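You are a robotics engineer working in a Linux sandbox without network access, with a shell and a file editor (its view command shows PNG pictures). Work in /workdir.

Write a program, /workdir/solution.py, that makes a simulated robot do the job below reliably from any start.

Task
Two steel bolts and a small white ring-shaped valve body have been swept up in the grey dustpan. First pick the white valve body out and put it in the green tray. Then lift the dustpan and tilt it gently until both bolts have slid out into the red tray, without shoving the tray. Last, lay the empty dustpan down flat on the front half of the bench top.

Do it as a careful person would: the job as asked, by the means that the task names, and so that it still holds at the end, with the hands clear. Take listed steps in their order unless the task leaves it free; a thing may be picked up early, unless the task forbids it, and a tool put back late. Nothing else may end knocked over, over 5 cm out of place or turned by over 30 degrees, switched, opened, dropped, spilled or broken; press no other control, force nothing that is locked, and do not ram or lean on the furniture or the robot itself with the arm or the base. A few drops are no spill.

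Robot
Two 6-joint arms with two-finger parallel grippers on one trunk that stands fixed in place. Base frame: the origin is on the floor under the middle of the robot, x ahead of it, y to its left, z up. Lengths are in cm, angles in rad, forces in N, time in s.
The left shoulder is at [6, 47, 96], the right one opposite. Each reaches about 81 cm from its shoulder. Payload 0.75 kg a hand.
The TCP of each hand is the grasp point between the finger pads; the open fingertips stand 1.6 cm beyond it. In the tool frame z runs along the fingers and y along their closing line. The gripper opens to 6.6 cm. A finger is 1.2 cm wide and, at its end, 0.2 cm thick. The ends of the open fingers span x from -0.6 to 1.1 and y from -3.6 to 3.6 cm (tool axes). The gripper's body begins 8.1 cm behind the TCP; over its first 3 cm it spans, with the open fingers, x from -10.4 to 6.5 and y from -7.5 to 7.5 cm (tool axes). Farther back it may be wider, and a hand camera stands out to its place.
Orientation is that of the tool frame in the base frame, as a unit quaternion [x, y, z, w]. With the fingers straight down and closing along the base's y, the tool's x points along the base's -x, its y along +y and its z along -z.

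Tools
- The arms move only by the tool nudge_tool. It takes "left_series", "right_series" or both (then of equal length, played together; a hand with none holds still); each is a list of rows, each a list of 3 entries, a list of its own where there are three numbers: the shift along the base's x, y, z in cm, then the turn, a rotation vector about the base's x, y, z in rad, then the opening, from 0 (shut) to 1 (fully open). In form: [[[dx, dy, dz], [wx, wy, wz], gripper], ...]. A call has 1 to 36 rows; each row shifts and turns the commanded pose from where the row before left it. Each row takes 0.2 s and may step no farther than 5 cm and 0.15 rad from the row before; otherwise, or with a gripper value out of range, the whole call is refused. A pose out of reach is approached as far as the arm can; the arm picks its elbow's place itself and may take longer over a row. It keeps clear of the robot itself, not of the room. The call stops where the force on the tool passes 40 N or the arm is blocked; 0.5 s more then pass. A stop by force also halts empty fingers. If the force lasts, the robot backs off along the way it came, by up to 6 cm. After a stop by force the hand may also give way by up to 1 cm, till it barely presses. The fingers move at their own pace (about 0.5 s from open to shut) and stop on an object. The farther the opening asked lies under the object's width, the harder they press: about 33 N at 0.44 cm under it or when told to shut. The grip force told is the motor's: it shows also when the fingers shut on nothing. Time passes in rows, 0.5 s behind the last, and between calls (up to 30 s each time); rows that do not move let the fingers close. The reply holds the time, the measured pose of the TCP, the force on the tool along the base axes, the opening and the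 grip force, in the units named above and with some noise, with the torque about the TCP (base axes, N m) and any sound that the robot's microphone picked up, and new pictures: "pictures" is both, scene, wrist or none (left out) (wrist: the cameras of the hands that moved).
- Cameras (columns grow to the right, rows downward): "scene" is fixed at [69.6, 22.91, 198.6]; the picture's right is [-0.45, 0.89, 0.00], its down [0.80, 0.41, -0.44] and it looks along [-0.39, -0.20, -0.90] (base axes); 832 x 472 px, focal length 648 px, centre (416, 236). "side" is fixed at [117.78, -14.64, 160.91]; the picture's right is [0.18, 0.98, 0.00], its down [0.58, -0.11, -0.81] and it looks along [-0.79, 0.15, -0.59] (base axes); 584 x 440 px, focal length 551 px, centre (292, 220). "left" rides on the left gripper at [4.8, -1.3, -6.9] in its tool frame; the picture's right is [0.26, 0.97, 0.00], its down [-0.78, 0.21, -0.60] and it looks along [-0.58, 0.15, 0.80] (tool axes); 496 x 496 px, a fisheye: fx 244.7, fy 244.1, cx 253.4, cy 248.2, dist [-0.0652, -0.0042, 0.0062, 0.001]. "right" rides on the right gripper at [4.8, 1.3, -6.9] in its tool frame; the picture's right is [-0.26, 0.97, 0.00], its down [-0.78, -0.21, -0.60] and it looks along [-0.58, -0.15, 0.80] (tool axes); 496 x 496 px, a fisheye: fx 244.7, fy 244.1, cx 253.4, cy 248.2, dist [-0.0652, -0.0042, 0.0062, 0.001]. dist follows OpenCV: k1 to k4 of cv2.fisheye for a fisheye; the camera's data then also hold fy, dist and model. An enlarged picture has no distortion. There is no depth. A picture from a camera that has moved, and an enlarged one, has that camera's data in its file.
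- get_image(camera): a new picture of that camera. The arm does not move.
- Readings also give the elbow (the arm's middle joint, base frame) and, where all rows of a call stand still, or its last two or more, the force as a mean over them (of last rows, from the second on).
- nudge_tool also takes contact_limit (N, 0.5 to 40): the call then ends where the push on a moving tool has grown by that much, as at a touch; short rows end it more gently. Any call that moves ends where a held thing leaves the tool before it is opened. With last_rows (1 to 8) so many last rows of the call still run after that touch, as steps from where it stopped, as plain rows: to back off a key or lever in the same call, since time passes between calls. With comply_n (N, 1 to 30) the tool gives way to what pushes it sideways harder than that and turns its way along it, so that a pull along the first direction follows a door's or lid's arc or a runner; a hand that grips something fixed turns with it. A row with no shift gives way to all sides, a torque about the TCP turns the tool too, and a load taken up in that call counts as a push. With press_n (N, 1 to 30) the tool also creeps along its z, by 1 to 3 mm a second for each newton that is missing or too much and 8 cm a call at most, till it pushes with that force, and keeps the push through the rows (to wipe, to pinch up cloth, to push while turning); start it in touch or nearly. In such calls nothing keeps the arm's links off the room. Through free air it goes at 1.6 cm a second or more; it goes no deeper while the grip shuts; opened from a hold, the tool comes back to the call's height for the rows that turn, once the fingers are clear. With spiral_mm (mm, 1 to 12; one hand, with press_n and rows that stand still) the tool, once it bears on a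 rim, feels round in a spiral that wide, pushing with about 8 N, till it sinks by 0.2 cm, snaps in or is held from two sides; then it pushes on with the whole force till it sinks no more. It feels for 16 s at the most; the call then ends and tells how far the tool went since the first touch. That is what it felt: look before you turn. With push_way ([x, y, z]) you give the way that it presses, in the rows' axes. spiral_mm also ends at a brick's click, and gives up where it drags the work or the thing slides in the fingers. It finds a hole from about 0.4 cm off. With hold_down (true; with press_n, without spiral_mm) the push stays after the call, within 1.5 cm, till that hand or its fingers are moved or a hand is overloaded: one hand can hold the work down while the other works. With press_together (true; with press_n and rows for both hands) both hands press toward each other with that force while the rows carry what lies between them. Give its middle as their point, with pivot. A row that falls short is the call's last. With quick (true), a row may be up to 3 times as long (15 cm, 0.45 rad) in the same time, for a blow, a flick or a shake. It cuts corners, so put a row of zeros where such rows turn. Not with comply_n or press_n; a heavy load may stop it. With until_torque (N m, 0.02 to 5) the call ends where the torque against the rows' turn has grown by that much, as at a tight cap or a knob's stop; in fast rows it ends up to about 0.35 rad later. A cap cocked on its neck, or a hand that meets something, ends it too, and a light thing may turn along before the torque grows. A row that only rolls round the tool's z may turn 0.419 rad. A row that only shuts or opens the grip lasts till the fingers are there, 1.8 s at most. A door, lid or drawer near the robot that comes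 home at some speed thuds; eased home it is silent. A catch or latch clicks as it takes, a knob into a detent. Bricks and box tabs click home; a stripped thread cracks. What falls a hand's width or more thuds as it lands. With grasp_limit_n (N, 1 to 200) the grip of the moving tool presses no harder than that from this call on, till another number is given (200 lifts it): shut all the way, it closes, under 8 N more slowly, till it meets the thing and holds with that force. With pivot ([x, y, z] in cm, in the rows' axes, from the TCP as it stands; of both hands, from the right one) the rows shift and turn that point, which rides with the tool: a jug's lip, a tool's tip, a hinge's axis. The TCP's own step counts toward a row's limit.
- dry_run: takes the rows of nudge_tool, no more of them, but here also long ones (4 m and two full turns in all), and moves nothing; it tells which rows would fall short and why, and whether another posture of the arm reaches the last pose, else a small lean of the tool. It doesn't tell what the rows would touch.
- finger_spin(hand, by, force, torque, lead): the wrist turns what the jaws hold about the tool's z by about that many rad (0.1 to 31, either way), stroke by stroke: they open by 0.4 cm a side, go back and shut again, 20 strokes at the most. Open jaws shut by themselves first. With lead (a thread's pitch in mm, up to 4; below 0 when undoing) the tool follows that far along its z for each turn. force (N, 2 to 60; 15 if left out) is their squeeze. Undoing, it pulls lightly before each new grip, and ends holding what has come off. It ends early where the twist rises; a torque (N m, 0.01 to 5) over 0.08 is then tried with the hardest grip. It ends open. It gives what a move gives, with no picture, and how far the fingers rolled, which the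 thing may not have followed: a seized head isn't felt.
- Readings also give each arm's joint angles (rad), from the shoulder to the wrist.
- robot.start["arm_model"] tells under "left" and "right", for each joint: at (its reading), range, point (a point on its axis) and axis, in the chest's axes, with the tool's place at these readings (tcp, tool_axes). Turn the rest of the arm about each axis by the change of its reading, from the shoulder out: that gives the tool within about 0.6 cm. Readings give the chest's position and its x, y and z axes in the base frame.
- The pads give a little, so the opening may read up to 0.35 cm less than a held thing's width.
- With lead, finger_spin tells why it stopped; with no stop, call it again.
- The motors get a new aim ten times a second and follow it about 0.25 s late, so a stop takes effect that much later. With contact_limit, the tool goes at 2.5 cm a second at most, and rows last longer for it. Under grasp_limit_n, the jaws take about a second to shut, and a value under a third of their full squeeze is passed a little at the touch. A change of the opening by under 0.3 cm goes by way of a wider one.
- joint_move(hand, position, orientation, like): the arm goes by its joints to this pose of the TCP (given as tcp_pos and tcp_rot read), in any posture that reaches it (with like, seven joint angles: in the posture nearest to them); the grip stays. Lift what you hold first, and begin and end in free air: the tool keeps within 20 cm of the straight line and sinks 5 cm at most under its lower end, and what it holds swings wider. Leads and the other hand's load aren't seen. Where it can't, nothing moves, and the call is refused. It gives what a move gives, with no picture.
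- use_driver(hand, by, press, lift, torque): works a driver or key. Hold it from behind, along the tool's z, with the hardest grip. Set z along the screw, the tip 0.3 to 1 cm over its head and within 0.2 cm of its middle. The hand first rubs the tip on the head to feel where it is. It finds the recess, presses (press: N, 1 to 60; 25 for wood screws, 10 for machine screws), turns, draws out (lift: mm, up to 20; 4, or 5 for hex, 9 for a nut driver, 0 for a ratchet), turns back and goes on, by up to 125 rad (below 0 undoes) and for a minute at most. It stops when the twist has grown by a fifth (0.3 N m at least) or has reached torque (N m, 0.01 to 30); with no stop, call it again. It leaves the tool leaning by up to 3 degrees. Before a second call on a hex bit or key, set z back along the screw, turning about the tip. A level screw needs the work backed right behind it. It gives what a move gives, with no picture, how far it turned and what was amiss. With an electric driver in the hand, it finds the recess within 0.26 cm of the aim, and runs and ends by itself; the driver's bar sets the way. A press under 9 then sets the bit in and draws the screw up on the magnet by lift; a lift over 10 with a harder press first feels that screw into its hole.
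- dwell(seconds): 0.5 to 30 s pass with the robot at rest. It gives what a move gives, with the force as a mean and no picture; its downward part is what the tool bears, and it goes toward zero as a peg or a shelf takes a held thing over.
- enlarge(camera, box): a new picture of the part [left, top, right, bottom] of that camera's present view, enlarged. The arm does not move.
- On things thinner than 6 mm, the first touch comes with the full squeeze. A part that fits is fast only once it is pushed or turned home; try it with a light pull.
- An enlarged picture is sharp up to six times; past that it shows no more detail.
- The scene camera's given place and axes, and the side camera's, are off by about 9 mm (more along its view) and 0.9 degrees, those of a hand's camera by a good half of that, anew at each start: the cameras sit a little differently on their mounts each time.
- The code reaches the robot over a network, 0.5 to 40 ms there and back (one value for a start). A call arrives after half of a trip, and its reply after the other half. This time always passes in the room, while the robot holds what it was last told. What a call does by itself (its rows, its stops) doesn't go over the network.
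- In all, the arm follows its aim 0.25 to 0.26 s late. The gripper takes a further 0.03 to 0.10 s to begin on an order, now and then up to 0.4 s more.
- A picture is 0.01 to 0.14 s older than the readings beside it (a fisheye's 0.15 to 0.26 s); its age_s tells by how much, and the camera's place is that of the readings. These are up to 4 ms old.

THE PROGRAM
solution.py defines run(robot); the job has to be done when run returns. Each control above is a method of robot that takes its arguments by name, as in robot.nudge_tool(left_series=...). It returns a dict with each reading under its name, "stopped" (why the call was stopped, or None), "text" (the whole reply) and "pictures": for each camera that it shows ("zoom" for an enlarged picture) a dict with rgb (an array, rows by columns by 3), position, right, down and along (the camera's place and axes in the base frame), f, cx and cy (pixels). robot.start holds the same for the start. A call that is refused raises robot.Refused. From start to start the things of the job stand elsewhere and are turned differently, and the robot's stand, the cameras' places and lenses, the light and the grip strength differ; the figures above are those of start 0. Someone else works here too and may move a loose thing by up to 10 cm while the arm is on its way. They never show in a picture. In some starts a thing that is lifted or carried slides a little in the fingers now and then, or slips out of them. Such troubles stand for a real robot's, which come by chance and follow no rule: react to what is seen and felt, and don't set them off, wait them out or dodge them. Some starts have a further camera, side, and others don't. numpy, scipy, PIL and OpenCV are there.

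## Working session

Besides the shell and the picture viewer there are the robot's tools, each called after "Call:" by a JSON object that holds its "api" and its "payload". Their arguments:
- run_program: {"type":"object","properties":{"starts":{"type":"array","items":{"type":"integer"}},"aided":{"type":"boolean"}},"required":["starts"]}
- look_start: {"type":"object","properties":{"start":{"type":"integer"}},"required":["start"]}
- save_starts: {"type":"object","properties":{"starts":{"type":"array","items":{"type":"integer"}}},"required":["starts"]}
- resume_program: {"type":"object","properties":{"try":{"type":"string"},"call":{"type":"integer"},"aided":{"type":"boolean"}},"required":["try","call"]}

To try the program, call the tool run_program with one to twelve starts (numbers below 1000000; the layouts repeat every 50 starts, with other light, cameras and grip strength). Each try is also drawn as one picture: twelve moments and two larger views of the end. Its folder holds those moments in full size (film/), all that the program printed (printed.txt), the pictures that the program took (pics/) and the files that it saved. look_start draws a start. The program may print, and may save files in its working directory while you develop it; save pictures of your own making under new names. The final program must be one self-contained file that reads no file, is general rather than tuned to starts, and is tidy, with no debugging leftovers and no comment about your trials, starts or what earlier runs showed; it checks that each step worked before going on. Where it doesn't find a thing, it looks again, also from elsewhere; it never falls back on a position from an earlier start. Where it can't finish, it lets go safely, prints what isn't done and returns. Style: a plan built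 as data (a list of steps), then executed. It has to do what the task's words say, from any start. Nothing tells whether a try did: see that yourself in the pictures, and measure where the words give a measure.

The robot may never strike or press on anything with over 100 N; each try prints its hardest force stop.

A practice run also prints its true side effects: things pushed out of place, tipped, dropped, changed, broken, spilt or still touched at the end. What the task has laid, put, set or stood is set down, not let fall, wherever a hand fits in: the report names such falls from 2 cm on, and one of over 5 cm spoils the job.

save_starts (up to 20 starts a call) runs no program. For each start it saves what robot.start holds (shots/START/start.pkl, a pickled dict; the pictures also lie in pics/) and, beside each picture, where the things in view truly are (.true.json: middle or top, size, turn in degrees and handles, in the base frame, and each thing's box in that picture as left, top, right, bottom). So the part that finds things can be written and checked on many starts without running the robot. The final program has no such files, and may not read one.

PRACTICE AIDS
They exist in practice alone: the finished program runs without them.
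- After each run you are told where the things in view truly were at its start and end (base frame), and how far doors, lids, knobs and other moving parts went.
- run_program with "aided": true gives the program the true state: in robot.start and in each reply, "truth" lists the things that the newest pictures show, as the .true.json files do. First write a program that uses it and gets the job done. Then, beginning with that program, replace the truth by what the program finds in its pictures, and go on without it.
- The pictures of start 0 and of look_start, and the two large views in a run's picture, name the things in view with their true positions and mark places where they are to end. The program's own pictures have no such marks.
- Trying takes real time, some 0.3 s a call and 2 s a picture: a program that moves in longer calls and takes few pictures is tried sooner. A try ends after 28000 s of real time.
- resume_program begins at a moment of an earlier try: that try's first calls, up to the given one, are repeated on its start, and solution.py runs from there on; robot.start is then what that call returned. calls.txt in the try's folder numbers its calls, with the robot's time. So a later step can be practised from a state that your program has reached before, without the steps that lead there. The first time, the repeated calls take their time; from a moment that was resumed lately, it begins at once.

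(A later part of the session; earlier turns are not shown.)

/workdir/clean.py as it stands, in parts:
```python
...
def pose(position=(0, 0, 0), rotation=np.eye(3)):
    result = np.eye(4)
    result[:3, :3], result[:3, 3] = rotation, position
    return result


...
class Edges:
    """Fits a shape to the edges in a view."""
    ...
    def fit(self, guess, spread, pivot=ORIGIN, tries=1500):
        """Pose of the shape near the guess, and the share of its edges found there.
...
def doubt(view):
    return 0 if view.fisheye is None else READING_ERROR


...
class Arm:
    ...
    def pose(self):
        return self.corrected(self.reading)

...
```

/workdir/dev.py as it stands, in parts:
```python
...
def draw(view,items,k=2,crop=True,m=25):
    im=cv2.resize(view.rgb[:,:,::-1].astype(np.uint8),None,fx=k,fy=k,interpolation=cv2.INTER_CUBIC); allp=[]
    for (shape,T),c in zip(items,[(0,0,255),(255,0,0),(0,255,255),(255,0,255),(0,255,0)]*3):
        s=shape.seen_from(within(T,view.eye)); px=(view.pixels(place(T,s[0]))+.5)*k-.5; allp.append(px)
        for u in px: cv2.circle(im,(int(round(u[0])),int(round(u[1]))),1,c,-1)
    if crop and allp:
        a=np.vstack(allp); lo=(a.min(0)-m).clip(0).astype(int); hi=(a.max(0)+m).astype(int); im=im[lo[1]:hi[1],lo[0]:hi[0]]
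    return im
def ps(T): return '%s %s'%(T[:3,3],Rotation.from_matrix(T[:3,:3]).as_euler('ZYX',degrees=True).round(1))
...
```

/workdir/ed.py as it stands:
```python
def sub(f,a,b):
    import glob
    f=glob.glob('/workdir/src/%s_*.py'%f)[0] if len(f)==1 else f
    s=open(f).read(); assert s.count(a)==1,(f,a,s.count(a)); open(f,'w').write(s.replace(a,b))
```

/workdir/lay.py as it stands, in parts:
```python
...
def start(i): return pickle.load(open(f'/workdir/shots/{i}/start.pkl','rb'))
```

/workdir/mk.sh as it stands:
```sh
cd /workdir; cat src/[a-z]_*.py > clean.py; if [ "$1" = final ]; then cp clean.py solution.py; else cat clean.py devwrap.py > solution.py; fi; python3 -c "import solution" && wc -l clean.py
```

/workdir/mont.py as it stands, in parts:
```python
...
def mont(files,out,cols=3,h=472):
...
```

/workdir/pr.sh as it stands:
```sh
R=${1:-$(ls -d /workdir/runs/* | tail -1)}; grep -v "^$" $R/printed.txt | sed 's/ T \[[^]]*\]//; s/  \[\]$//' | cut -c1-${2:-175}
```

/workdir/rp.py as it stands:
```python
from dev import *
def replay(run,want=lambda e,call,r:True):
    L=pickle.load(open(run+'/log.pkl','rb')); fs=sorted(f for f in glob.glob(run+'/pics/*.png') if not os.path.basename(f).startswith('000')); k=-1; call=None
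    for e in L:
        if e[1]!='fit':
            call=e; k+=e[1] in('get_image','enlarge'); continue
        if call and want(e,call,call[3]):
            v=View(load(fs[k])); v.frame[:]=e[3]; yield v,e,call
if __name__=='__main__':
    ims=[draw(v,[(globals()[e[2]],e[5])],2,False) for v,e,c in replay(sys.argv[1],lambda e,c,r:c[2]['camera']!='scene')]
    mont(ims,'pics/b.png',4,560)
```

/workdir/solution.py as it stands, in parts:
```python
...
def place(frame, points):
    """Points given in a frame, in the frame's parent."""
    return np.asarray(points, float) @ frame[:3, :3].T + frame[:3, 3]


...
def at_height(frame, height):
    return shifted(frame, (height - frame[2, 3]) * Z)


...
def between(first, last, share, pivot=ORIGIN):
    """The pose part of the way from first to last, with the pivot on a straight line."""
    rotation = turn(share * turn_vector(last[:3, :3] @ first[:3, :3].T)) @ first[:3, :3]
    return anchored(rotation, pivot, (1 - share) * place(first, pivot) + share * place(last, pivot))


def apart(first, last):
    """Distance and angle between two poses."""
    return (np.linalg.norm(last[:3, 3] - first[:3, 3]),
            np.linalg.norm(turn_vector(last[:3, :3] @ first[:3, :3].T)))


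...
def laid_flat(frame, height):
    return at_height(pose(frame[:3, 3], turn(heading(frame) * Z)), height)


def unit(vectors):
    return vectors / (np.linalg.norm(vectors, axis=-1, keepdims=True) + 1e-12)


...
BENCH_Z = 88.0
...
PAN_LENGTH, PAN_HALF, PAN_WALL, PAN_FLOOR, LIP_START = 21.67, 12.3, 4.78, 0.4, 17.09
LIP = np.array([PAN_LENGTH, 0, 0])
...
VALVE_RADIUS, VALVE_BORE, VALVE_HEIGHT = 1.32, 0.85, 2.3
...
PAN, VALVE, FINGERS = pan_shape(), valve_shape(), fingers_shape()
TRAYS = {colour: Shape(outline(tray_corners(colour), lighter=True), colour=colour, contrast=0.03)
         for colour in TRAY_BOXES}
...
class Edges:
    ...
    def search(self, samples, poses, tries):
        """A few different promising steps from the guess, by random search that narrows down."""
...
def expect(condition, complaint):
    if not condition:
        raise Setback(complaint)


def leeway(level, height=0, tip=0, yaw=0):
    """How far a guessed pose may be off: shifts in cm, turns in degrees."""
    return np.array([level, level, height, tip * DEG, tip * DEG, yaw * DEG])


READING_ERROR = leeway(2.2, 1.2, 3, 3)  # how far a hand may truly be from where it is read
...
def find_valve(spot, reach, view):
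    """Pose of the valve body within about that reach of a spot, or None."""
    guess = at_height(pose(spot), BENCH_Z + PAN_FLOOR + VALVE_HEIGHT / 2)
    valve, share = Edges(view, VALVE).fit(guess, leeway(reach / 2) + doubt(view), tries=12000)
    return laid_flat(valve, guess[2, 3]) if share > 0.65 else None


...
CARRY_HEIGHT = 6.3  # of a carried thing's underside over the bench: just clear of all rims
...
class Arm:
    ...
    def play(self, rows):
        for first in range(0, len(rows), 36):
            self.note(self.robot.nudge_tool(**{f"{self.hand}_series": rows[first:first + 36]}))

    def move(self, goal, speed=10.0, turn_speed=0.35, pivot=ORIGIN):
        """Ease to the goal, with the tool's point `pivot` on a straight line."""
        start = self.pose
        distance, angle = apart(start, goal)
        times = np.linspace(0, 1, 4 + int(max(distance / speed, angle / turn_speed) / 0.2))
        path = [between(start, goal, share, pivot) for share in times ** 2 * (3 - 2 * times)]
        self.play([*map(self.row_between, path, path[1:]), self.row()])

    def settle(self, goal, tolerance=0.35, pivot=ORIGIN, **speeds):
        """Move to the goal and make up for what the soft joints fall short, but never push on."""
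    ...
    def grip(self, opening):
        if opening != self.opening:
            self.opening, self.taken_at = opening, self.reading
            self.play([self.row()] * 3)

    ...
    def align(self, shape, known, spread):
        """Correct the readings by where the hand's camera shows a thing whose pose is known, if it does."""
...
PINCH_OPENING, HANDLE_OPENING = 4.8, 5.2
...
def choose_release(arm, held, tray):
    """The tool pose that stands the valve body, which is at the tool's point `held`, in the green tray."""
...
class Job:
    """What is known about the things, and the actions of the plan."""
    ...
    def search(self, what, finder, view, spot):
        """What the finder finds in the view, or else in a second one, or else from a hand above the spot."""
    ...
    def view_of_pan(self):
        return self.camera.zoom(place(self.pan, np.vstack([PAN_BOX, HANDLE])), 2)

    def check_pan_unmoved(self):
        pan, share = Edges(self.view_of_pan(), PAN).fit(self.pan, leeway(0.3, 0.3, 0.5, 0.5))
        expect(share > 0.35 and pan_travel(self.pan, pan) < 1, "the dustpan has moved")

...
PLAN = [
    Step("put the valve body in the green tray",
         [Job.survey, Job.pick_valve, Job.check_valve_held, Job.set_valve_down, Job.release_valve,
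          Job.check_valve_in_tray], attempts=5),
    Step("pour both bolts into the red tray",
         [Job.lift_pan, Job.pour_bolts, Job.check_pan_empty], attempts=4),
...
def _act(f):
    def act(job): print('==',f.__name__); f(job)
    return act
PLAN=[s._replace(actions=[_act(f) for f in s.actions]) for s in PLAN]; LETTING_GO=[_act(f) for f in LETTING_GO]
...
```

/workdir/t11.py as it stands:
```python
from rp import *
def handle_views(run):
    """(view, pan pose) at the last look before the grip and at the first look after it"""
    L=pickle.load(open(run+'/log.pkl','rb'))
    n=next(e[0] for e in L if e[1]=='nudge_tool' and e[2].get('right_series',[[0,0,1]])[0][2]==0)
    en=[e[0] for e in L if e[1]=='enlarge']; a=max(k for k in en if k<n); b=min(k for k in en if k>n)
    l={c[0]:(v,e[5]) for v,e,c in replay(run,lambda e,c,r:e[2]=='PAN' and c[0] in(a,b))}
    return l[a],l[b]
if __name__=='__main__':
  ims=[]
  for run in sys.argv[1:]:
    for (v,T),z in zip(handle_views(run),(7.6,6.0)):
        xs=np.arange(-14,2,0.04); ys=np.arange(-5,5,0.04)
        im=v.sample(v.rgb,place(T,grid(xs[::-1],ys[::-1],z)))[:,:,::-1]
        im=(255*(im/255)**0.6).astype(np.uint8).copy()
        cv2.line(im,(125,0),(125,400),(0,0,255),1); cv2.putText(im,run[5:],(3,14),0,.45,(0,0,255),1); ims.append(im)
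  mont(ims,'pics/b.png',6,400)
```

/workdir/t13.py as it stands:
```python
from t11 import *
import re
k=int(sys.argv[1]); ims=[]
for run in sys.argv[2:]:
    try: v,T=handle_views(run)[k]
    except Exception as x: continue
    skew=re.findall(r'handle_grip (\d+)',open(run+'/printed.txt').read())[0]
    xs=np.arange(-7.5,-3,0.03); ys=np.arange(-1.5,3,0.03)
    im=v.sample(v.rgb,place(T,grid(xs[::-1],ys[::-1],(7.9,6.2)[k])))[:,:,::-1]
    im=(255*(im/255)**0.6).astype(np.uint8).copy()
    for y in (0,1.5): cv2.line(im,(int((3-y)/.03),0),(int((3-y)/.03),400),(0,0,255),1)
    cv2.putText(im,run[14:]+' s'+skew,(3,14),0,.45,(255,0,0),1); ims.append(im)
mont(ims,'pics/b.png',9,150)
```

```bash
cd /workdir && python3 t13.py 0 runs/021* && cp pics/b.png pics/b0.png && python3 t13.py 1 runs/021* && python3 -c "
import cv2,numpy as np
cv2.imwrite('pics/b.png',np.vstack([cv2.imread('pics/b0.png'),cv2.imread('pics/b.png')]))"; sh pr.sh runs/021_start39 150 | sed -n '/== pour_bolts/,/== release_pan/p' | grep "fit PAN\|==\|nudge"
```

```text
== pour_bolts
  #46 t96 nudge r [ -5.03 -10.2   -0.18] -> [ 26.89 -11.47  99.91] F [  2.  14. -11.] w 2.2 
  #47 t97 nudge r [-0.01  0.11 -2.38] -> [ 26.85 -11.68  98.94] F [-0.  2.  3.] w 2.16 
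     fit PAN [ 31.92 -10.67  94.8 ][-9.5 -3.7  0.5] d [ 0.58 -0.43 -0.01] [-0.1 -1.3 -6.9] share 0.94
  #49 t103 nudge r [ -5.6  -10.54   0.51] -> [ 21.26 -21.9   98.81] F [  0.  14. -13.] w 2.27 
     fit PAN [ 26.08 -20.52  93.99][-5.2  1.3 -1.2] d [-0.26 -0.02 -0.61] [-0.5  4.5  0.8] share 0.94
  #51 t107 nudge r [-0.08  0.07 -0.61] -> [ 21.17 -22.16  98.7 ] F [-0. -4.  3.] w 2.27 
     fit PAN [ 26.26 -20.72  94.38][-6.  -2.   0.7] d [-0.02  0.03  0.06] [-0.   0.2 -0.1] share 0.94
  #53 t111 nudge r [1.01 0.22 3.73] -> [ 22.12 -21.94 101.87] F [ -2.   1. -14.] w 2.27 
     fit PAN [ 26.93 -20.64  96.61][-6.3  5.7 -0.7] d [ 0.45 -0.06  0.09] [-0.1 -0.7  0. ] share 0.93
  #55 t114 nudge r [-0.3  -0.05  0.07] -> [ 21.96 -22.04 101.93] F [  1.   3. -14.] w 2.27 
     fit PAN [ 26.69 -20.7   96.61][-6.5  6.8 -0. ] d [0.01 0.   0.07] [ 0.1  0.  -0. ] share 0.92
  #57 t120 nudge r [ 1.22 -0.19  3.35] -> [ 22.94 -22.18 104.98] F [ -2.   2. -13.] w 2.27 
     fit PAN [ 26.9  -20.82  98.92][-6.4 14.7 -0.3] d [ 0.07 -0.05  0.22] [ 0.2 -0.4 -0.1] share 0.93
  #59 t128 nudge r [1.6  0.06 2.89] -> [ 24.59 -21.96 107.91] F [ -3.   3. -10.] w 2.27 
     fit PAN [ 27.85 -20.59 101.29][-6.6 21.   0. ] d [ 0.05 -0.08  0.13] [ 0.1 -0.4 -0.1] share 0.95
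  #61 t136 nudge r [ 1.64 -0.32  2.49] -> [ 26.22 -22.24 110.29] F [ -3.   2. -10.] w 2.27 
     fit PAN [ 28.79 -20.97 103.13][-6.8 26.9 -0.6] d [ 0.05 -0.13  0.01] [ 0.1 -0.2 -0.3] share 0.92
  #63 t139 nudge r [0. 0. 2.] -> [ 26.25 -22.04 112.21] F [  1.   3. -13.] w 2.27 
  #64 t144 nudge r [ -5.09   0.65 -11.86] -> [ 21.35 -21.84 101.61] F [2. 3. 5.] w 2.27 
  #65 t146 nudge r [-0.27  0.47  0.08] -> [ 21.09 -21.59 101.45] F [  5. -11.   0.] w 2.27 
     fit PAN [ 26.32 -20.19  96.78][-5.3  0.9 -0.7] d [-0.1   0.26 -0.53] [-0.7  1.2  0.4] share 0.93
== check_pan_empty
== lift_pan
== lay_pan_down
  #67 t151 nudge r [ 5.33  9.38 -0.8 ] -> [ 26.24 -12.28 100.45] F [ -3. -12.  -0.] w 2.27 
     fit PAN [ 31.46 -10.65  95.83][-3.7  0.8 -0.7] d [-0.05 -0.04  0.01] [-0.4  0.3 -0.2] share 0.94
  #69 t157 nudge r [ 5.54  9.43 -0.64] -> [31.69 -2.79 99.43] F [ -4. -13.   1.] w 2.27 
  #70 t158 nudge r [ 0.07 -0.15  1.55] -> [31.78 -2.66 99.57] F [-1. -5. -8.] w 2.27 
     fit PAN [37.01 -0.54 95.04][-0.2  0.1 -0.3] d [-0.05 -0.    0.02] [ 0.  -0.2 -0. ] share 0.92
  #72 t162 nudge r [ 0.05 -0.27 -6.99] -> [31.93 -3.   94.27] F [-0. -4.  3.] w 2.27 
     fit PAN [37.22 -0.86 89.59][-0.3  0.2  0.1] d [ 0.04 -0.01 -0.18] [-0.1  0.3  0. ] share 0.93
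  #74 t166 nudge r [-0.12  0.34 -1.59] -> [31.96 -2.93 92.65] F [ -1. -13.   6.] w 2.27 
     fit PAN [37.3  -0.87 87.96][-0.5 -0.2  0.1] d [ 0.02 -0.03 -0.07] [0.1 0.1 0.1] share 0.91
  #76 t169 nudge r [0. 0. 0.] -> [31.92 -2.79 92.8 ] F [-1. -8.  5.] w 5.15 
== release_pan
```

View /workdir/pics/b.png

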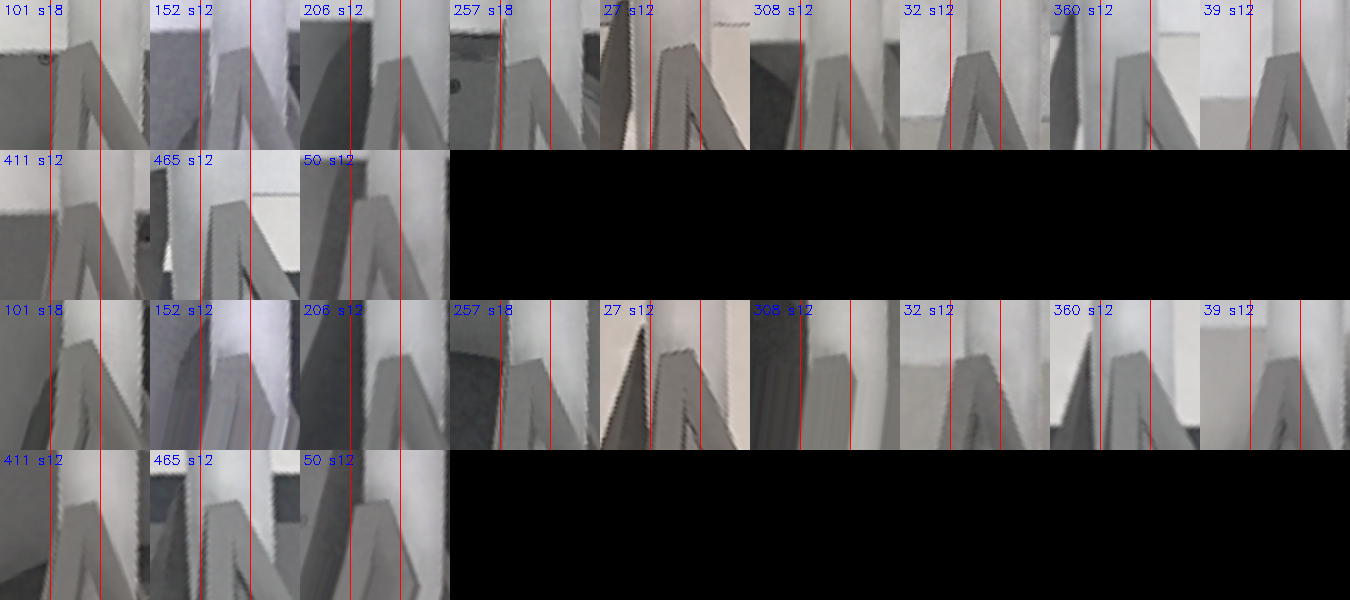

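```bash
cd /workdir && cat > p.py <<'E'
from ed import sub
sub('e','''        return share > 0.5
''','''        return share > 0.5

    def home_in(self, goal, shape, known, spread):
        """Go to the goal by sight of such a thing, and tell whether a look has confirmed the place."""
        for _ in range(4):
            self.settle(goal, speed=4)
            expected = self.pose
            if self.align(shape, known, spread) and apart(expected, self.pose)[0] < 0.45:
                return True
        return False
''')
sub('g','''        for stop, speed, spread in ((far, 10, READING_ERROR), (near, 4, leeway(0.4, 0.5, 1.2, 1))):
            self.check_pan_unmoved()
            arm.settle(stop, tolerance=0.7, speed=speed)
            expect(arm.align(PAN, self.pan, spread), "the handle is not where it was")
            arm.grip(HANDLE_OPENING)
''','''        self.check_pan_unmoved()
        arm.settle(far, tolerance=1)
        expect(arm.align(PAN, self.pan, READING_ERROR), "the dustpan is not where it was")
        arm.grip(HANDLE_OPENING)
        self.check_pan_unmoved()
        expect(arm.home_in(near, PAN, self.pan, leeway(0.5, 0.7, 2, 1.2)), "the handle is not where it was")
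''')
sub('g','''        for stand_off, spread in ((5, leeway(0.6, 0.3)), (2, leeway(0.3, 0.2))):
            arm.settle(arm.above(pinch, stand_off), speed=5)
            expect(arm.align(VALVE, valve, spread), "the valve body is not where it was")
''','''        for height, spread in ((5, leeway(0.6, 0.3)), (2, leeway(0.3, 0.2))):
            expect(arm.home_in(arm.above(pinch, height), VALVE, valve, spread), "the valve body is not where it was")
''')
E
python3 p.py; cat > fault_valve.py <<'E'

# ==== fault: let the valve go part of the way to the green tray, once
_svd=Job.set_valve_down; _done=[]
def _svd2(job):
    if not _done:
        _done.append(1); arm=job.left
        f=np.random.default_rng(int(arm.robot.start['pictures']['scene']['rgb'].sum())).uniform(0,1); print('FAULT at',f)
        above=arm.above(choose_release(arm,job.held,job.trays['green']),CARRY_HEIGHT)
        a=between(arm.pose,above,f); arm.move(a,speed=7); d=unit(above[:3,3]-a[:3,3])*0.8
        arm.play([[d.tolist(),[0,0,0],g] for g in (0,0.6,0.6,0.6)]+[[[0,0,0],[0,0,0],0]]*3)
    _svd(job)
PLAN[0].actions[3]=_act(_svd2)
E
sh mk.sh; cat fault_valve.py >> solution.py; echo "PLAN[:]=PLAN[:1]" >> solution.py
```

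```text
1097 clean.py
```

Call:
{"api": "run_program", "payload": {"starts": [53,54,55,59,62,66], "aided": true}}

```text
start 53: the program ran to its end; ended at 130 s after 66 calls; force stops 0; side effects: sample was dropped, not set down; valve body was let fall 7 cm into its place; picture: runs/022_start53/film.png
truly, at the start (base frame, cm): valve body middle [47.7, 7.0, 89.5], turned -90.0 degrees; passed tray middle [44.3, 25.9, 90.0], turned -15.0 degrees; dustpan middle [43.9, -1.0, 91.2], turned 0.0 degrees; scrap tray middle [40.4, -39.1, 90.2], turned -163.0 degrees; bolt middle [47.7, 2.0, 89.2], turned -90.0 degrees; bolt middle [47.7, -4.0, 89.2], turned -90.0 degrees; bench top top [55.0, 15.0, 88.0], turned -90.0 degrees
truly, at the end (base frame, cm): valve body middle [44.7, 24.5, 89.4], turned -102.0 degrees; passed tray middle [44.3, 25.9, 90.0], turned -15.0 degrees; dustpan middle [43.9, -1.0, 91.2], turned 0.0 degrees; scrap tray middle [40.4, -39.1, 90.2], turned -163.0 degrees; bolt middle [47.7, 2.0, 89.2], turned -90.0 degrees; bolt middle [47.7, -4.0, 89.2], turned -90.0 degrees; bench top top [55.0, 15.0, 88.0], turned -90.0 degrees
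truly, parts that move: kitchen scale tare button slides from 0 (shut) to 2 (open) mm: -0 at the start, -0 to -0 on the way, -0 at the end; seal test button slides from 0 (shut) to 4 (open) mm: -0 at the start, -0 to -0 on the way, -0 at the end

start 54: the program ran to its end; ended at 124 s after 64 calls; force stops 0; side effects: sample was dropped, not set down; valve body was let fall 8 cm into its place; picture: runs/022_start54/film.png
truly, at the start (base frame, cm): valve body middle [52.7, 2.0, 89.5], turned -90.0 degrees; passed tray middle [50.3, 22.4, 90.0], turned 78.0 degrees; dustpan middle [48.9, -6.0, 91.2], turned 0.0 degrees; scrap tray middle [55.8, -31.5, 90.2], turned 54.0 degrees; bolt middle [52.7, -3.0, 89.2], turned -90.0 degrees; bolt middle [52.7, -9.0, 89.2], turned -90.0 degrees; bench top top [60.0, 10.0, 88.0], turned -90.0 degrees
truly, at the end (base frame, cm): valve body middle [51.2, 21.0, 89.4], turned -37.0 degrees; passed tray middle [50.3, 22.4, 90.0], turned 78.0 degrees; dustpan middle [48.9, -6.0, 91.2], turned 0.0 degrees; scrap tray middle [55.8, -31.5, 90.2], turned 54.0 degrees; bolt middle [52.7, -3.0, 89.2], turned -90.0 degrees; bolt middle [52.7, -9.0, 89.2], turned -90.0 degrees; bench top top [60.0, 10.0, 88.0], turned -90.0 degrees
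truly, parts that move: kitchen scale tare button slides from 0 (shut) to 2 (open) mm: -0 at the start, -0 to -0 on the way, -0 at the end; seal test button slides from 0 (shut) to 4 (open) mm: -0 at the start, -0 to -0 on the way, -0 at the end; sealing pad slides from 0 (shut) to 4 (open) mm: -0 at the start, -0 to -0 on the way, -0 at the end; pressure plate slides from 0 (shut) to 52 (open) mm: 0 at the start, 0 to 0 on the way, 0 at the end; sealing screw turns from 0 (shut) to 1980 (open) degrees: 0 at the start, 0 to 0 on the way, 0 at the end

start 55: the program ran to its end; ended at 121 s after 62 calls; force stops 0; side effects: sample was dropped, not set down; valve body was let fall 6 cm into its place; picture: runs/022_start55/film.png
truly, at the start (base frame, cm): valve body middle [47.7, 7.0, 89.5], turned -90.0 degrees; passed tray middle [42.5, 39.4, 90.0], turned -90.0 degrees; dustpan middle [43.9, -1.0, 91.2], turned 0.0 degrees; scrap tray middle [44.6, -37.9, 90.2], turned 157.0 degrees; bolt middle [47.7, 2.0, 89.2], turned -90.0 degrees; bolt middle [47.7, -4.0, 89.2], turned -90.0 degrees; bench top top [55.0, 15.0, 88.0], turned -90.0 degrees
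truly, at the end (base frame, cm): valve body middle [45.5, 18.2, 89.1], turned -66.0 degrees; passed tray middle [42.5, 39.4, 90.0], turned -90.0 degrees; dustpan middle [43.9, -1.0, 91.2], turned 0.0 degrees; scrap tray middle [44.6, -37.9, 90.2], turned 157.0 degrees; bolt middle [47.7, 2.0, 89.2], turned -90.0 degrees; bolt middle [47.7, -4.0, 89.2], turned -90.0 degrees; bench top top [55.0, 15.0, 88.0], turned -90.0 degrees
truly, parts that move: kitchen scale tare button slides from 0 (shut) to 2 (open) mm: -0 at the start, -0 to -0 on the way, -0 at the end; seal test button slides from 0 (shut) to 4 (open) mm: -0 at the start, -0 to -0 on the way, -0 at the end; sealing pad slides from 0 (shut) to 4 (open) mm: -0 at the start, -0 to -0 on the way, -0 at the end; pressure plate slides from 0 (shut) to 52 (open) mm: 0 at the start, 0 to 0 on the way, 0 at the end; sealing screw turns from 0 (shut) to 1980 (open) degrees: 0 at the start, 0 to 0 on the way, 0 at the end

start 59: the program ran to its end; ended at 193 s after 102 calls; force stops 0; side effects: valve body was let fall 3 cm into its place; picture: runs/022_start59/film.png
truly, at the start (base frame, cm): valve body middle [47.7, 12.0, 89.5], turned -90.0 degrees; passed tray middle [46.7, 26.9, 90.0], turned -178.0 degrees; dustpan middle [43.9, 4.0, 91.2], turned 0.0 degrees; scrap tray middle [43.5, -33.5, 90.2], turned 33.0 degrees; bolt middle [47.7, 7.0, 89.2], turned -90.0 degrees; bolt middle [47.7, 1.0, 89.2], turned -90.0 degrees; bench top top [55.0, 20.0, 88.0], turned -90.0 degrees
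truly, at the end (base frame, cm): valve body middle [47.1, 21.0, 93.1], turned -89.0 degrees; passed tray middle [46.7, 26.9, 90.0], turned -178.0 degrees; dustpan middle [43.9, 4.0, 91.2], turned 0.0 degrees; scrap tray middle [43.5, -33.5, 90.2], turned 33.0 degrees; bolt middle [47.7, 7.0, 89.2], turned -90.0 degrees; bolt middle [47.7, 1.0, 89.2], turned -90.0 degrees; bench top top [55.0, 20.0, 88.0], turned -90.0 degrees
truly, parts that move: kitchen scale tare button slides from 0 (shut) to 2 (open) mm: -0 at the start, -0 to -0 on the way, -0 at the end; seal test button slides from 0 (shut) to 4 (open) mm: -0 at the start, -0 to -0 on the way, -0 at the end; sealing screw turns from 0 (shut) to 1980 (open) degrees: 0 at the start, 0 to 0 on the way, 0 at the end

start 62: the program ran to its end; ended at 105 s after 53 calls; force stops 0; side effects: none; picture: runs/022_start62/film.png
truly, at the start (base frame, cm): valve body middle [47.7, 7.0, 89.5], turned -90.0 degrees; passed tray middle [45.2, 33.5, 90.0], turned 124.0 degrees; dustpan middle [43.9, -1.0, 91.2], turned 0.0 degrees; scrap tray middle [53.2, -26.3, 90.2], turned -175.0 degrees; bolt middle [47.7, 2.0, 89.2], turned -90.0 degrees; bolt middle [47.7, -4.0, 89.2], turned -90.0 degrees; bench top top [55.0, 15.0, 88.0], turned -90.0 degrees
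truly, at the end (base frame, cm): valve body middle [45.4, 33.2, 89.4], turned -79.0 degrees; passed tray middle [45.2, 33.5, 90.0], turned 124.0 degrees; dustpan middle [43.9, -1.0, 91.2], turned 0.0 degrees; scrap tray middle [53.2, -26.3, 90.2], turned -175.0 degrees; bolt middle [47.7, 2.0, 89.2], turned -90.0 degrees; bolt middle [47.7, -4.0, 89.2], turned -90.0 degrees; bench top top [55.0, 15.0, 88.0], turned -90.0 degrees
truly, parts that move: kitchen scale tare button slides from 0 (shut) to 2 (open) mm: -0 at the start, -0 to -0 on the way, -0 at the end; seal test button slides from 0 (shut) to 4 (open) mm: -0 at the start, -0 to -0 on the way, -0 at the end; right press button slides from 0 (shut) to 4 (open) mm: -0 at the start, -0 to -0 on the way, -0 at the end; sealing screw turns from 0 (shut) to 1980 (open) degrees: 0 at the start, 0 to 0 on the way, 0 at the end; sealing pad slides from 0 (shut) to 4 (open) mm: -0 at the start, -0 to -0 on the way, -0 at the end; pressure plate slides from 0 (shut) to 52 (open) mm: 0 at the start, 0 to 0 on the way, 0 at the end

start 66: the program ran to its end; ended at 102 s after 52 calls; force stops 0; side effects: none; picture: runs/022_start66/film.png
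truly, at the start (base frame, cm): valve body middle [47.7, 17.0, 89.5], turned -90.0 degrees; passed tray middle [49.7, 34.9, 90.0], turned -84.0 degrees; dustpan middle [43.9, 9.0, 91.2], turned 0.0 degrees; scrap tray middle [45.5, -36.1, 90.2], turned -101.0 degrees; bolt middle [47.7, 12.0, 89.2], turned -90.0 degrees; bolt middle [47.7, 6.0, 89.2], turned -90.0 degrees; bench top top [55.0, 25.0, 88.0], turned -90.0 degrees
truly, at the end (base frame, cm): valve body middle [49.7, 35.1, 89.4], turned -27.0 degrees; passed tray middle [49.7, 34.9, 90.0], turned -84.0 degrees; dustpan middle [43.9, 9.0, 91.2], turned 0.0 degrees; scrap tray middle [45.5, -36.1, 90.2], turned -101.0 degrees; bolt middle [47.7, 12.0, 89.2], turned -90.0 degrees; bolt middle [47.7, 6.0, 89.2], turned -90.0 degrees; bench top top [55.0, 25.0, 88.0], turned -90.0 degrees
truly, parts that move: kitchen scale tare button slides from 0 (shut) to 2 (open) mm: -0 at the start, -0 to -0 on the way, -0 at the end; seal test button slides from 0 (shut) to 4 (open) mm: -0 at the start, -0 to -0 on the way, -0 at the end
```

```bash
cd /workdir && python3 sm.py runs/022* | cut -c1-150 | uniq; cat > t16.py <<'E'
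from rp import *
ims=[]
for run,spot in (('55',(45.5,18.2)),('53',(44.7,24.5)),('54',(51.2,21)),('59',(47.1,21))):
    l=[(v,e) for v,e,c in replay('runs/022_start'+run,lambda e,c,r:e[2]=='VALVE')]
    for v,e in l[-2:]:
        for off in ((0,0),(5,6),(-6,-8)):
            g=pose((spot[0]+off[0],spot[1]+off[1],89.55)); T,s=Edges(v,VALVE).fit(g,leeway(6)+doubt(v),tries=12000); print(run,v.fisheye is not None,ps(T),round(s,2),'logged',round(e[6],2))
            if off==(0,0): ims.append(draw(v,[(VALVE,T)],3,True,120))
mont(ims,'pics/b.png',4,300)
E
python3 t16.py
```

```text
022_start53 Lpan 0.83 valve 0.23 green - Rpan - zoom 0.93 missz -0.4/18.1 F25 tray [] skew [] ['cpu 56']
     Could not put the valve body in the green tray: the valve body is not between the fingers
       #37 t74 nudge l [  1.53  -1.53 -18.52] -> [ 59.59  -5.96 109.19] F [-8.  4.  8.] w 6.6  ('left hand out of reach, approached as far as the arm 
     Could not put the valve body in the green tray: the left hand does not get to its place
     Could not put the valve body in the green tray: no camera shows the valve body
     Not done: put the valve body in the green tray
022_start54 Lpan 0.81 valve 0.28 green - Rpan - zoom 0.95 missz -0.3/1.2 F27 tray [] skew [] ['cpu 56']
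     Could not put the valve body in the green tray: the valve body is not between the fingers
     Could not put the valve body in the green tray: no camera shows the valve body
     Not done: put the valve body in the green tray
022_start55 Lpan 0.83 valve 0.22 green - Rpan - zoom 0.93 missz -0.2/1.0 F27 tray [] skew [] ['cpu 53']
     Could not put the valve body in the green tray: the valve body is not between the fingers
     Could not put the valve body in the green tray: no camera shows the valve body
     Not done: put the valve body in the green tray
022_start59 Lpan 0.68 valve 0.13 green - Rpan - zoom 0.95 missz -0.2/0.5 F28 tray [] skew [] ['cpu 78']
     Could not put the valve body in the green tray: the valve body is not between the fingers
     Could not put the valve body in the green tray: the valve body is not where it was
     Not done: put the valve body in the green tray
022_start62 Lpan 0.79 valve 0.74 green 0.89 Rpan - zoom 0.93 missz -0.3/1.4 F28 tray [7.9] skew [] ['cpu 32']
     Could not put the valve body in the green tray: the valve body is not between the fingers
022_start66 Lpan 0.90 valve 0.83 green 0.97 Rpan - zoom 0.95 missz -0.3/0.6 F31 tray [6.0] skew [] ['cpu 32']
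     Could not put the valve body in the green tray: the valve body is not between the fingers
55 False [46.86 17.53 89.55] [0. 0. 0.] 0.88 logged 0.29
55 False [46.86 17.53 89.55] [0. 0. 0.] 0.89 logged 0.29
55 False [46.85 17.53 89.55] [0. 0. 0.] 0.88 logged 0.29
55 True [66.33 -0.78 89.73] [-0.   0.3  0.2] 0.64 logged 0.58
55 True [61.67 16.19 89.58] [-0.  -0.2 -0.4] 0.46 logged 0.58
55 True [66.02 -0.96 89.98] [0.  0.3 0.2] 0.62 logged 0.58
53 False [43.78 27.92 89.55] [0. 0. 0.] 0.97 logged 0.31
53 False [43.78 27.91 89.55] [0. 0. 0.] 0.97 logged 0.31
53 False [43.78 27.92 89.55] [0. 0. 0.] 0.97 logged 0.31
53 True [45.67 25.14 89.89] [-0.2 -0.3  0.3] 0.94 logged 0.46
53 True [45.6  25.09 89.99] [-0.2 -0.5  0.4] 0.94 logged 0.46
53 True [45.56 25.06 90.07] [-0.2 -0.4  0.4] 0.95 logged 0.46
54 False [50.95 19.93 89.55] [0. 0. 0.] 0.95 logged 0.35
54 False [50.95 19.93 89.55] [0. 0. 0.] 0.95 logged 0.35
54 False [50.95 19.93 89.55] [0. 0. 0.] 0.95 logged 0.35
54 True [69.42 -5.59 89.9 ] [-0.  -0.2  0.3] 0.56 logged 0.58
54 True [78.44 37.82 90.95] [ 0.   0.  -0.1] 0.27 logged 0.58
54 True [65.42 11.18 90.22] [-0.  -0.2  0.1] 0.32 logged 0.58
59 True [46.05 22.43 93.2 ] [ 0.  -0.5  0. ] 0.9 logged 0.18
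59 True [46.05 22.42 93.2 ] [ 0.  -0.4  0. ] 0.9 logged 0.18
59 True [46.07 22.38 93.17] [ 0.  -0.6 -0.2] 0.88 logged 0.18
59 True [46.04 22.41 93.11] [ 0.  -0.5 -0.8] 0.9 logged 0.22
59 True [46.05 22.38 93.09] [-0.  -0.5 -1. ] 0.92 logged 0.22
59 True [46.04 22.4  93.1 ] [-0.1 -0.3 -0.9] 0.91 logged 0.22
```

View /workdir/pics/b.png

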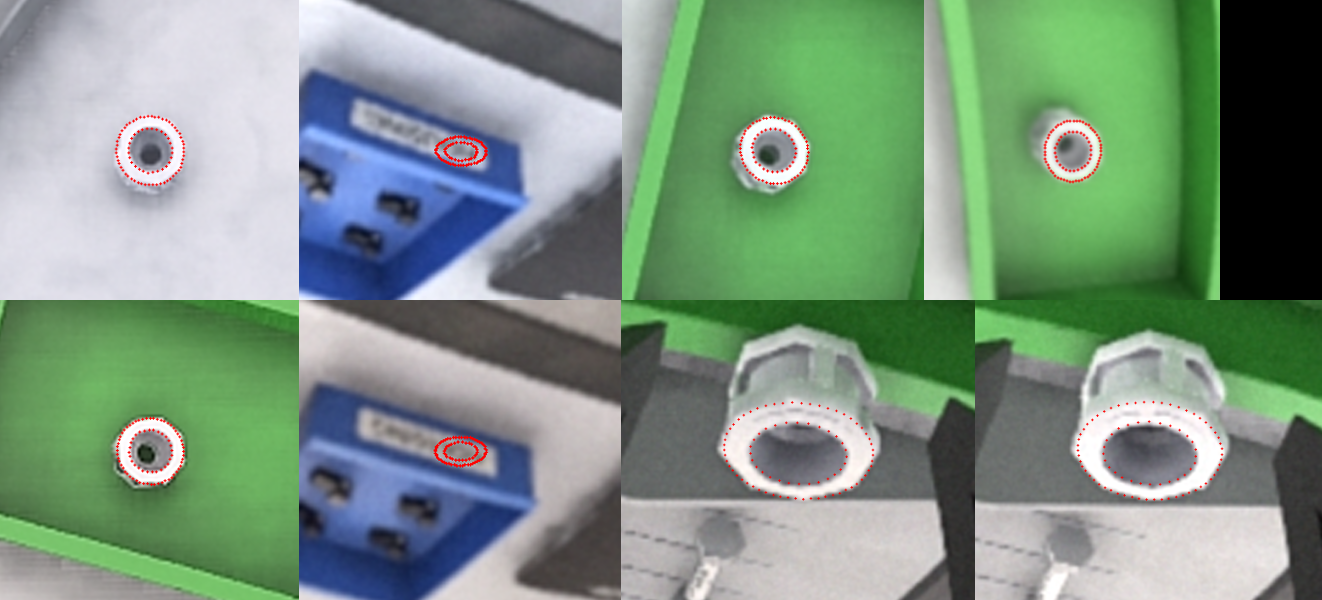

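```bash
cd /workdir && cat > p.py <<'E'
from ed import sub
sub('d','''def find_valve(spot, reach, view):
    """Pose of the valve body within about that reach of a spot, or None."""
    guess = at_height(pose(spot), BENCH_Z + PAN_FLOOR + VALVE_HEIGHT / 2)
    valve, share = Edges(view, VALVE).fit(guess, leeway(reach / 2) + doubt(view), tries=12000)
    return laid_flat(valve, guess[2, 3]) if share > 0.65 else None
''','''def find_valve(spots, view):
    """Pose of the valve body near one of these spots, or None."""
    edges = Edges(view, VALVE)
    for spot in spots:
        guess = at_height(pose(spot), BENCH_Z + PAN_FLOOR + VALVE_HEIGHT / 2)
        valve, share = edges.fit(guess, leeway(6) + doubt(view), tries=12000)
        if share > 0.72 and apart(guess, valve)[0] < 15:
            return laid_flat(valve, guess[2, 3])
    return None
''')
sub('g','''        arm, middle = self.left, place(self.pan, LIP / 2)
        valve = self.search("the valve body", partial(find_valve, middle, 12), self.view_of_pan(), middle)
''','''        """Take the valve body out of the pan, or from wherever it has got to between pan and tray."""
        arm, tray = self.left, self.trays["green"]
        spots = np.linspace(place(self.pan, LIP / 2), tray[:3, 3], 4)
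        valve = self.search("the valve body", partial(find_valve, spots), self.view_of_pan(), spots[1])
        landmark = (TRAYS["green"], tray) if apart(valve, tray)[0] < 11 else (PAN, self.pan)
''')
sub('g','''        expect(arm.align(PAN, self.pan, READING_ERROR), "the dustpan is not where it was")
        pinch =''','''        expect(arm.align(*landmark, READING_ERROR), "the things under the hand are not where they were")
        pinch =''')
E
python3 p.py; cat > fault_pan.py <<'E'

# ==== fault: let the pan go before one of the looks, once
_fp=Job.follow_pan; _n=[0]
def _fp2(job):
    _n[0]+=1; arm=job.right
    if _n[0]==np.random.default_rng(int(arm.robot.start['pictures']['scene']['rgb'].sum())+1).choice([1,2,2,3,5,11,12]):
        print('FAULT at look',_n[0]); d=-arm.reading[:3,2]*2.5
        arm.play([[[0,0,0],[0,0,0],1]]+[[d.tolist(),[0,0,0],1]]*4+[[[0,0,0],[0,0,0],0]]*3)
    _fp(job)
Job.follow_pan=_fp2
E
sh mk.sh; cat fault_valve.py fault_pan.py >> solution.py
```

```text
1104 clean.py
```

Call:
{"api": "run_program", "payload": {"starts": [53,54,55,62,66], "aided": true}}

```text
start 53: the program ran to its end; ended at 358 s after 158 calls; force stops 0; side effects: scrap tray was pushed out of place; sample was dropped, not set down; valve body was let fall 7 cm into its place; picture: runs/023_start53/film.png
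truly, at the start (base frame, cm): valve body middle [47.7, 7.0, 89.5], turned -90.0 degrees; passed tray middle [44.3, 25.9, 90.0], turned -15.0 degrees; dustpan middle [43.9, -1.0, 91.2], turned 0.0 degrees; scrap tray middle [40.4, -39.1, 90.2], turned -163.0 degrees; bolt middle [47.7, 2.0, 89.2], turned -90.0 degrees; bolt middle [47.7, -4.0, 89.2], turned -90.0 degrees; bench top top [55.0, 15.0, 88.0], turned -90.0 degrees
truly, at the end (base frame, cm): valve body middle [44.1, 26.2, 89.4], turned -116.0 degrees; passed tray middle [44.3, 25.9, 90.0], turned -15.0 degrees; dustpan middle [43.1, -3.2, 91.2], turned 0.0 degrees; scrap tray middle [45.1, -65.0, 90.2], turned -111.0 degrees; bolt middle [40.5, -68.4, 88.8], turned -179.0 degrees; bolt middle [38.7, -67.1, 89.1], turned -170.0 degrees; bench top top [55.0, 15.0, 88.0], turned -90.0 degrees
truly, parts that move: kitchen scale tare button slides from 0 (shut) to 2 (open) mm: -0 at the start, -0 to -0 on the way, -0 at the end; seal test button slides from 0 (shut) to 4 (open) mm: -0 at the start, -0 to -0 on the way, -0 at the end

start 54: the program ran to its end; ended at 251 s after 118 calls; force stops 0; side effects: sample was dropped, not set down; valve body was let fall 6 cm into its place; picture: runs/023_start54/film.png
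truly, at the start (base frame, cm): valve body middle [52.7, 2.0, 89.5], turned -90.0 degrees; passed tray middle [50.3, 22.4, 90.0], turned 78.0 degrees; dustpan middle [48.9, -6.0, 91.2], turned 0.0 degrees; scrap tray middle [55.8, -31.5, 90.2], turned 54.0 degrees; bolt middle [52.7, -3.0, 89.2], turned -90.0 degrees; bolt middle [52.7, -9.0, 89.2], turned -90.0 degrees; bench top top [60.0, 10.0, 88.0], turned -90.0 degrees
truly, at the end (base frame, cm): valve body middle [50.2, 22.5, 89.4], turned -36.0 degrees; passed tray middle [50.3, 22.4, 90.0], turned 78.0 degrees; dustpan middle [47.9, -6.8, 91.2], turned 0.0 degrees; scrap tray middle [56.3, -31.7, 90.2], turned 53.0 degrees; bolt middle [46.2, -26.3, 88.7], turned -96.0 degrees; bolt middle [46.7, -41.5, 88.9], turned 115.0 degrees; bench top top [60.0, 10.0, 88.0], turned -90.0 degrees
truly, parts that move: kitchen scale tare button slides from 0 (shut) to 2 (open) mm: -0 at the start, -0 to -0 on the way, -0 at the end; seal test button slides from 0 (shut) to 4 (open) mm: -0 at the start, -0 to -0 on the way, -0 at the end; sealing pad slides from 0 (shut) to 4 (open) mm: -0 at the start, -0 to -0 on the way, -0 at the end; pressure plate slides from 0 (shut) to 52 (open) mm: 0 at the start, 0 to 0 on the way, 0 at the end; sealing screw turns from 0 (shut) to 1980 (open) degrees: 0 at the start, 0 to 0 on the way, 0 at the end

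start 55: the program ran to its end; ended at 175 s after 62 calls; force stops 0; side effects: none; picture: runs/023_start55/film.png
truly, at the start (base frame, cm): valve body middle [47.7, 7.0, 89.5], turned -90.0 degrees; passed tray middle [42.5, 39.4, 90.0], turned -90.0 degrees; dustpan middle [43.9, -1.0, 91.2], turned 0.0 degrees; scrap tray middle [44.6, -37.9, 90.2], turned 157.0 degrees; bolt middle [47.7, 2.0, 89.2], turned -90.0 degrees; bolt middle [47.7, -4.0, 89.2], turned -90.0 degrees; bench top top [55.0, 15.0, 88.0], turned -90.0 degrees
truly, at the end (base frame, cm): valve body middle [46.3, 20.1, 89.3], turned -21.0 degrees; passed tray middle [43.8, 31.4, 90.0], turned -90.0 degrees; dustpan middle [43.9, -1.0, 91.2], turned 0.0 degrees; scrap tray middle [44.6, -37.9, 90.2], turned 157.0 degrees; bolt middle [47.7, 2.0, 89.2], turned -90.0 degrees; bolt middle [47.7, -4.0, 89.2], turned -90.0 degrees; bench top top [55.0, 15.0, 88.0], turned -90.0 degrees
truly, parts that move: kitchen scale tare button slides from 0 (shut) to 2 (open) mm: -0 at the start, -0 to -0 on the way, -0 at the end; seal test button slides from 0 (shut) to 4 (open) mm: -0 at the start, -0 to -0 on the way, -0 at the end; sealing pad slides from 0 (shut) to 4 (open) mm: -0 at the start, -0 to -0 on the way, -0 at the end; pressure plate slides from 0 (shut) to 52 (open) mm: 0 at the start, 0 to 0 on the way, 0 at the end; sealing screw turns from 0 (shut) to 1980 (open) degrees: 0 at the start, 0 to 0 on the way, 0 at the end

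start 62: the program ran to its end; ended at 179 s after 68 calls; force stops 0; side effects: sample was dropped, not set down; valve body was let fall 7 cm into its place; picture: runs/023_start62/film.png
truly, at the start (base frame, cm): valve body middle [47.7, 7.0, 89.5], turned -90.0 degrees; passed tray middle [45.2, 33.5, 90.0], turned 124.0 degrees; dustpan middle [43.9, -1.0, 91.2], turned 0.0 degrees; scrap tray middle [53.2, -26.3, 90.2], turned -175.0 degrees; bolt middle [47.7, 2.0, 89.2], turned -90.0 degrees; bolt middle [47.7, -4.0, 89.2], turned -90.0 degrees; bench top top [55.0, 15.0, 88.0], turned -90.0 degrees
truly, at the end (base frame, cm): valve body middle [53.9, 12.6, 89.3], turned 81.0 degrees; passed tray middle [45.2, 33.5, 90.0], turned 124.0 degrees; dustpan middle [43.9, -1.0, 91.2], turned 0.0 degrees; scrap tray middle [53.2, -26.3, 90.2], turned -175.0 degrees; bolt middle [47.7, 2.0, 89.2], turned -90.0 degrees; bolt middle [47.7, -4.0, 89.2], turned -90.0 degrees; bench top top [55.0, 15.0, 88.0], turned -90.0 degrees
truly, parts that move: kitchen scale tare button slides from 0 (shut) to 2 (open) mm: -0 at the start, -0 to -0 on the way, -0 at the end; seal test button slides from 0 (shut) to 4 (open) mm: -0 at the start, -0 to -0 on the way, -0 at the end; right press button slides from 0 (shut) to 4 (open) mm: -0 at the start, -0 to -0 on the way, -0 at the end; sealing screw turns from 0 (shut) to 1980 (open) degrees: 0 at the start, 0 to 0 on the way, 0 at the end

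start 66: the program ran to its end; ended at 245 s after 115 calls; force stops 0; side effects: none; picture: runs/023_start66/film.png
truly, at the start (base frame, cm): valve body middle [47.7, 17.0, 89.5], turned -90.0 degrees; passed tray middle [49.7, 34.9, 90.0], turned -84.0 degrees; dustpan middle [43.9, 9.0, 91.2], turned 0.0 degrees; scrap tray middle [45.5, -36.1, 90.2], turned -101.0 degrees; bolt middle [47.7, 12.0, 89.2], turned -90.0 degrees; bolt middle [47.7, 6.0, 89.2], turned -90.0 degrees; bench top top [55.0, 25.0, 88.0], turned -90.0 degrees
truly, at the end (base frame, cm): valve body middle [49.7, 35.2, 89.4], turned -17.0 degrees; passed tray middle [49.7, 34.9, 90.0], turned -84.0 degrees; dustpan middle [43.0, 7.0, 91.2], turned 0.0 degrees; scrap tray middle [45.6, -36.4, 90.2], turned -102.0 degrees; bolt middle [49.6, -34.2, 88.8], turned 117.0 degrees; bolt middle [50.4, -39.6, 88.9], turned 38.0 degrees; bench top top [55.0, 25.0, 88.0], turned -90.0 degrees
truly, parts that move: kitchen scale tare button slides from 0 (shut) to 2 (open) mm: -0 at the start, -0 to -0 on the way, -0 at the end
```

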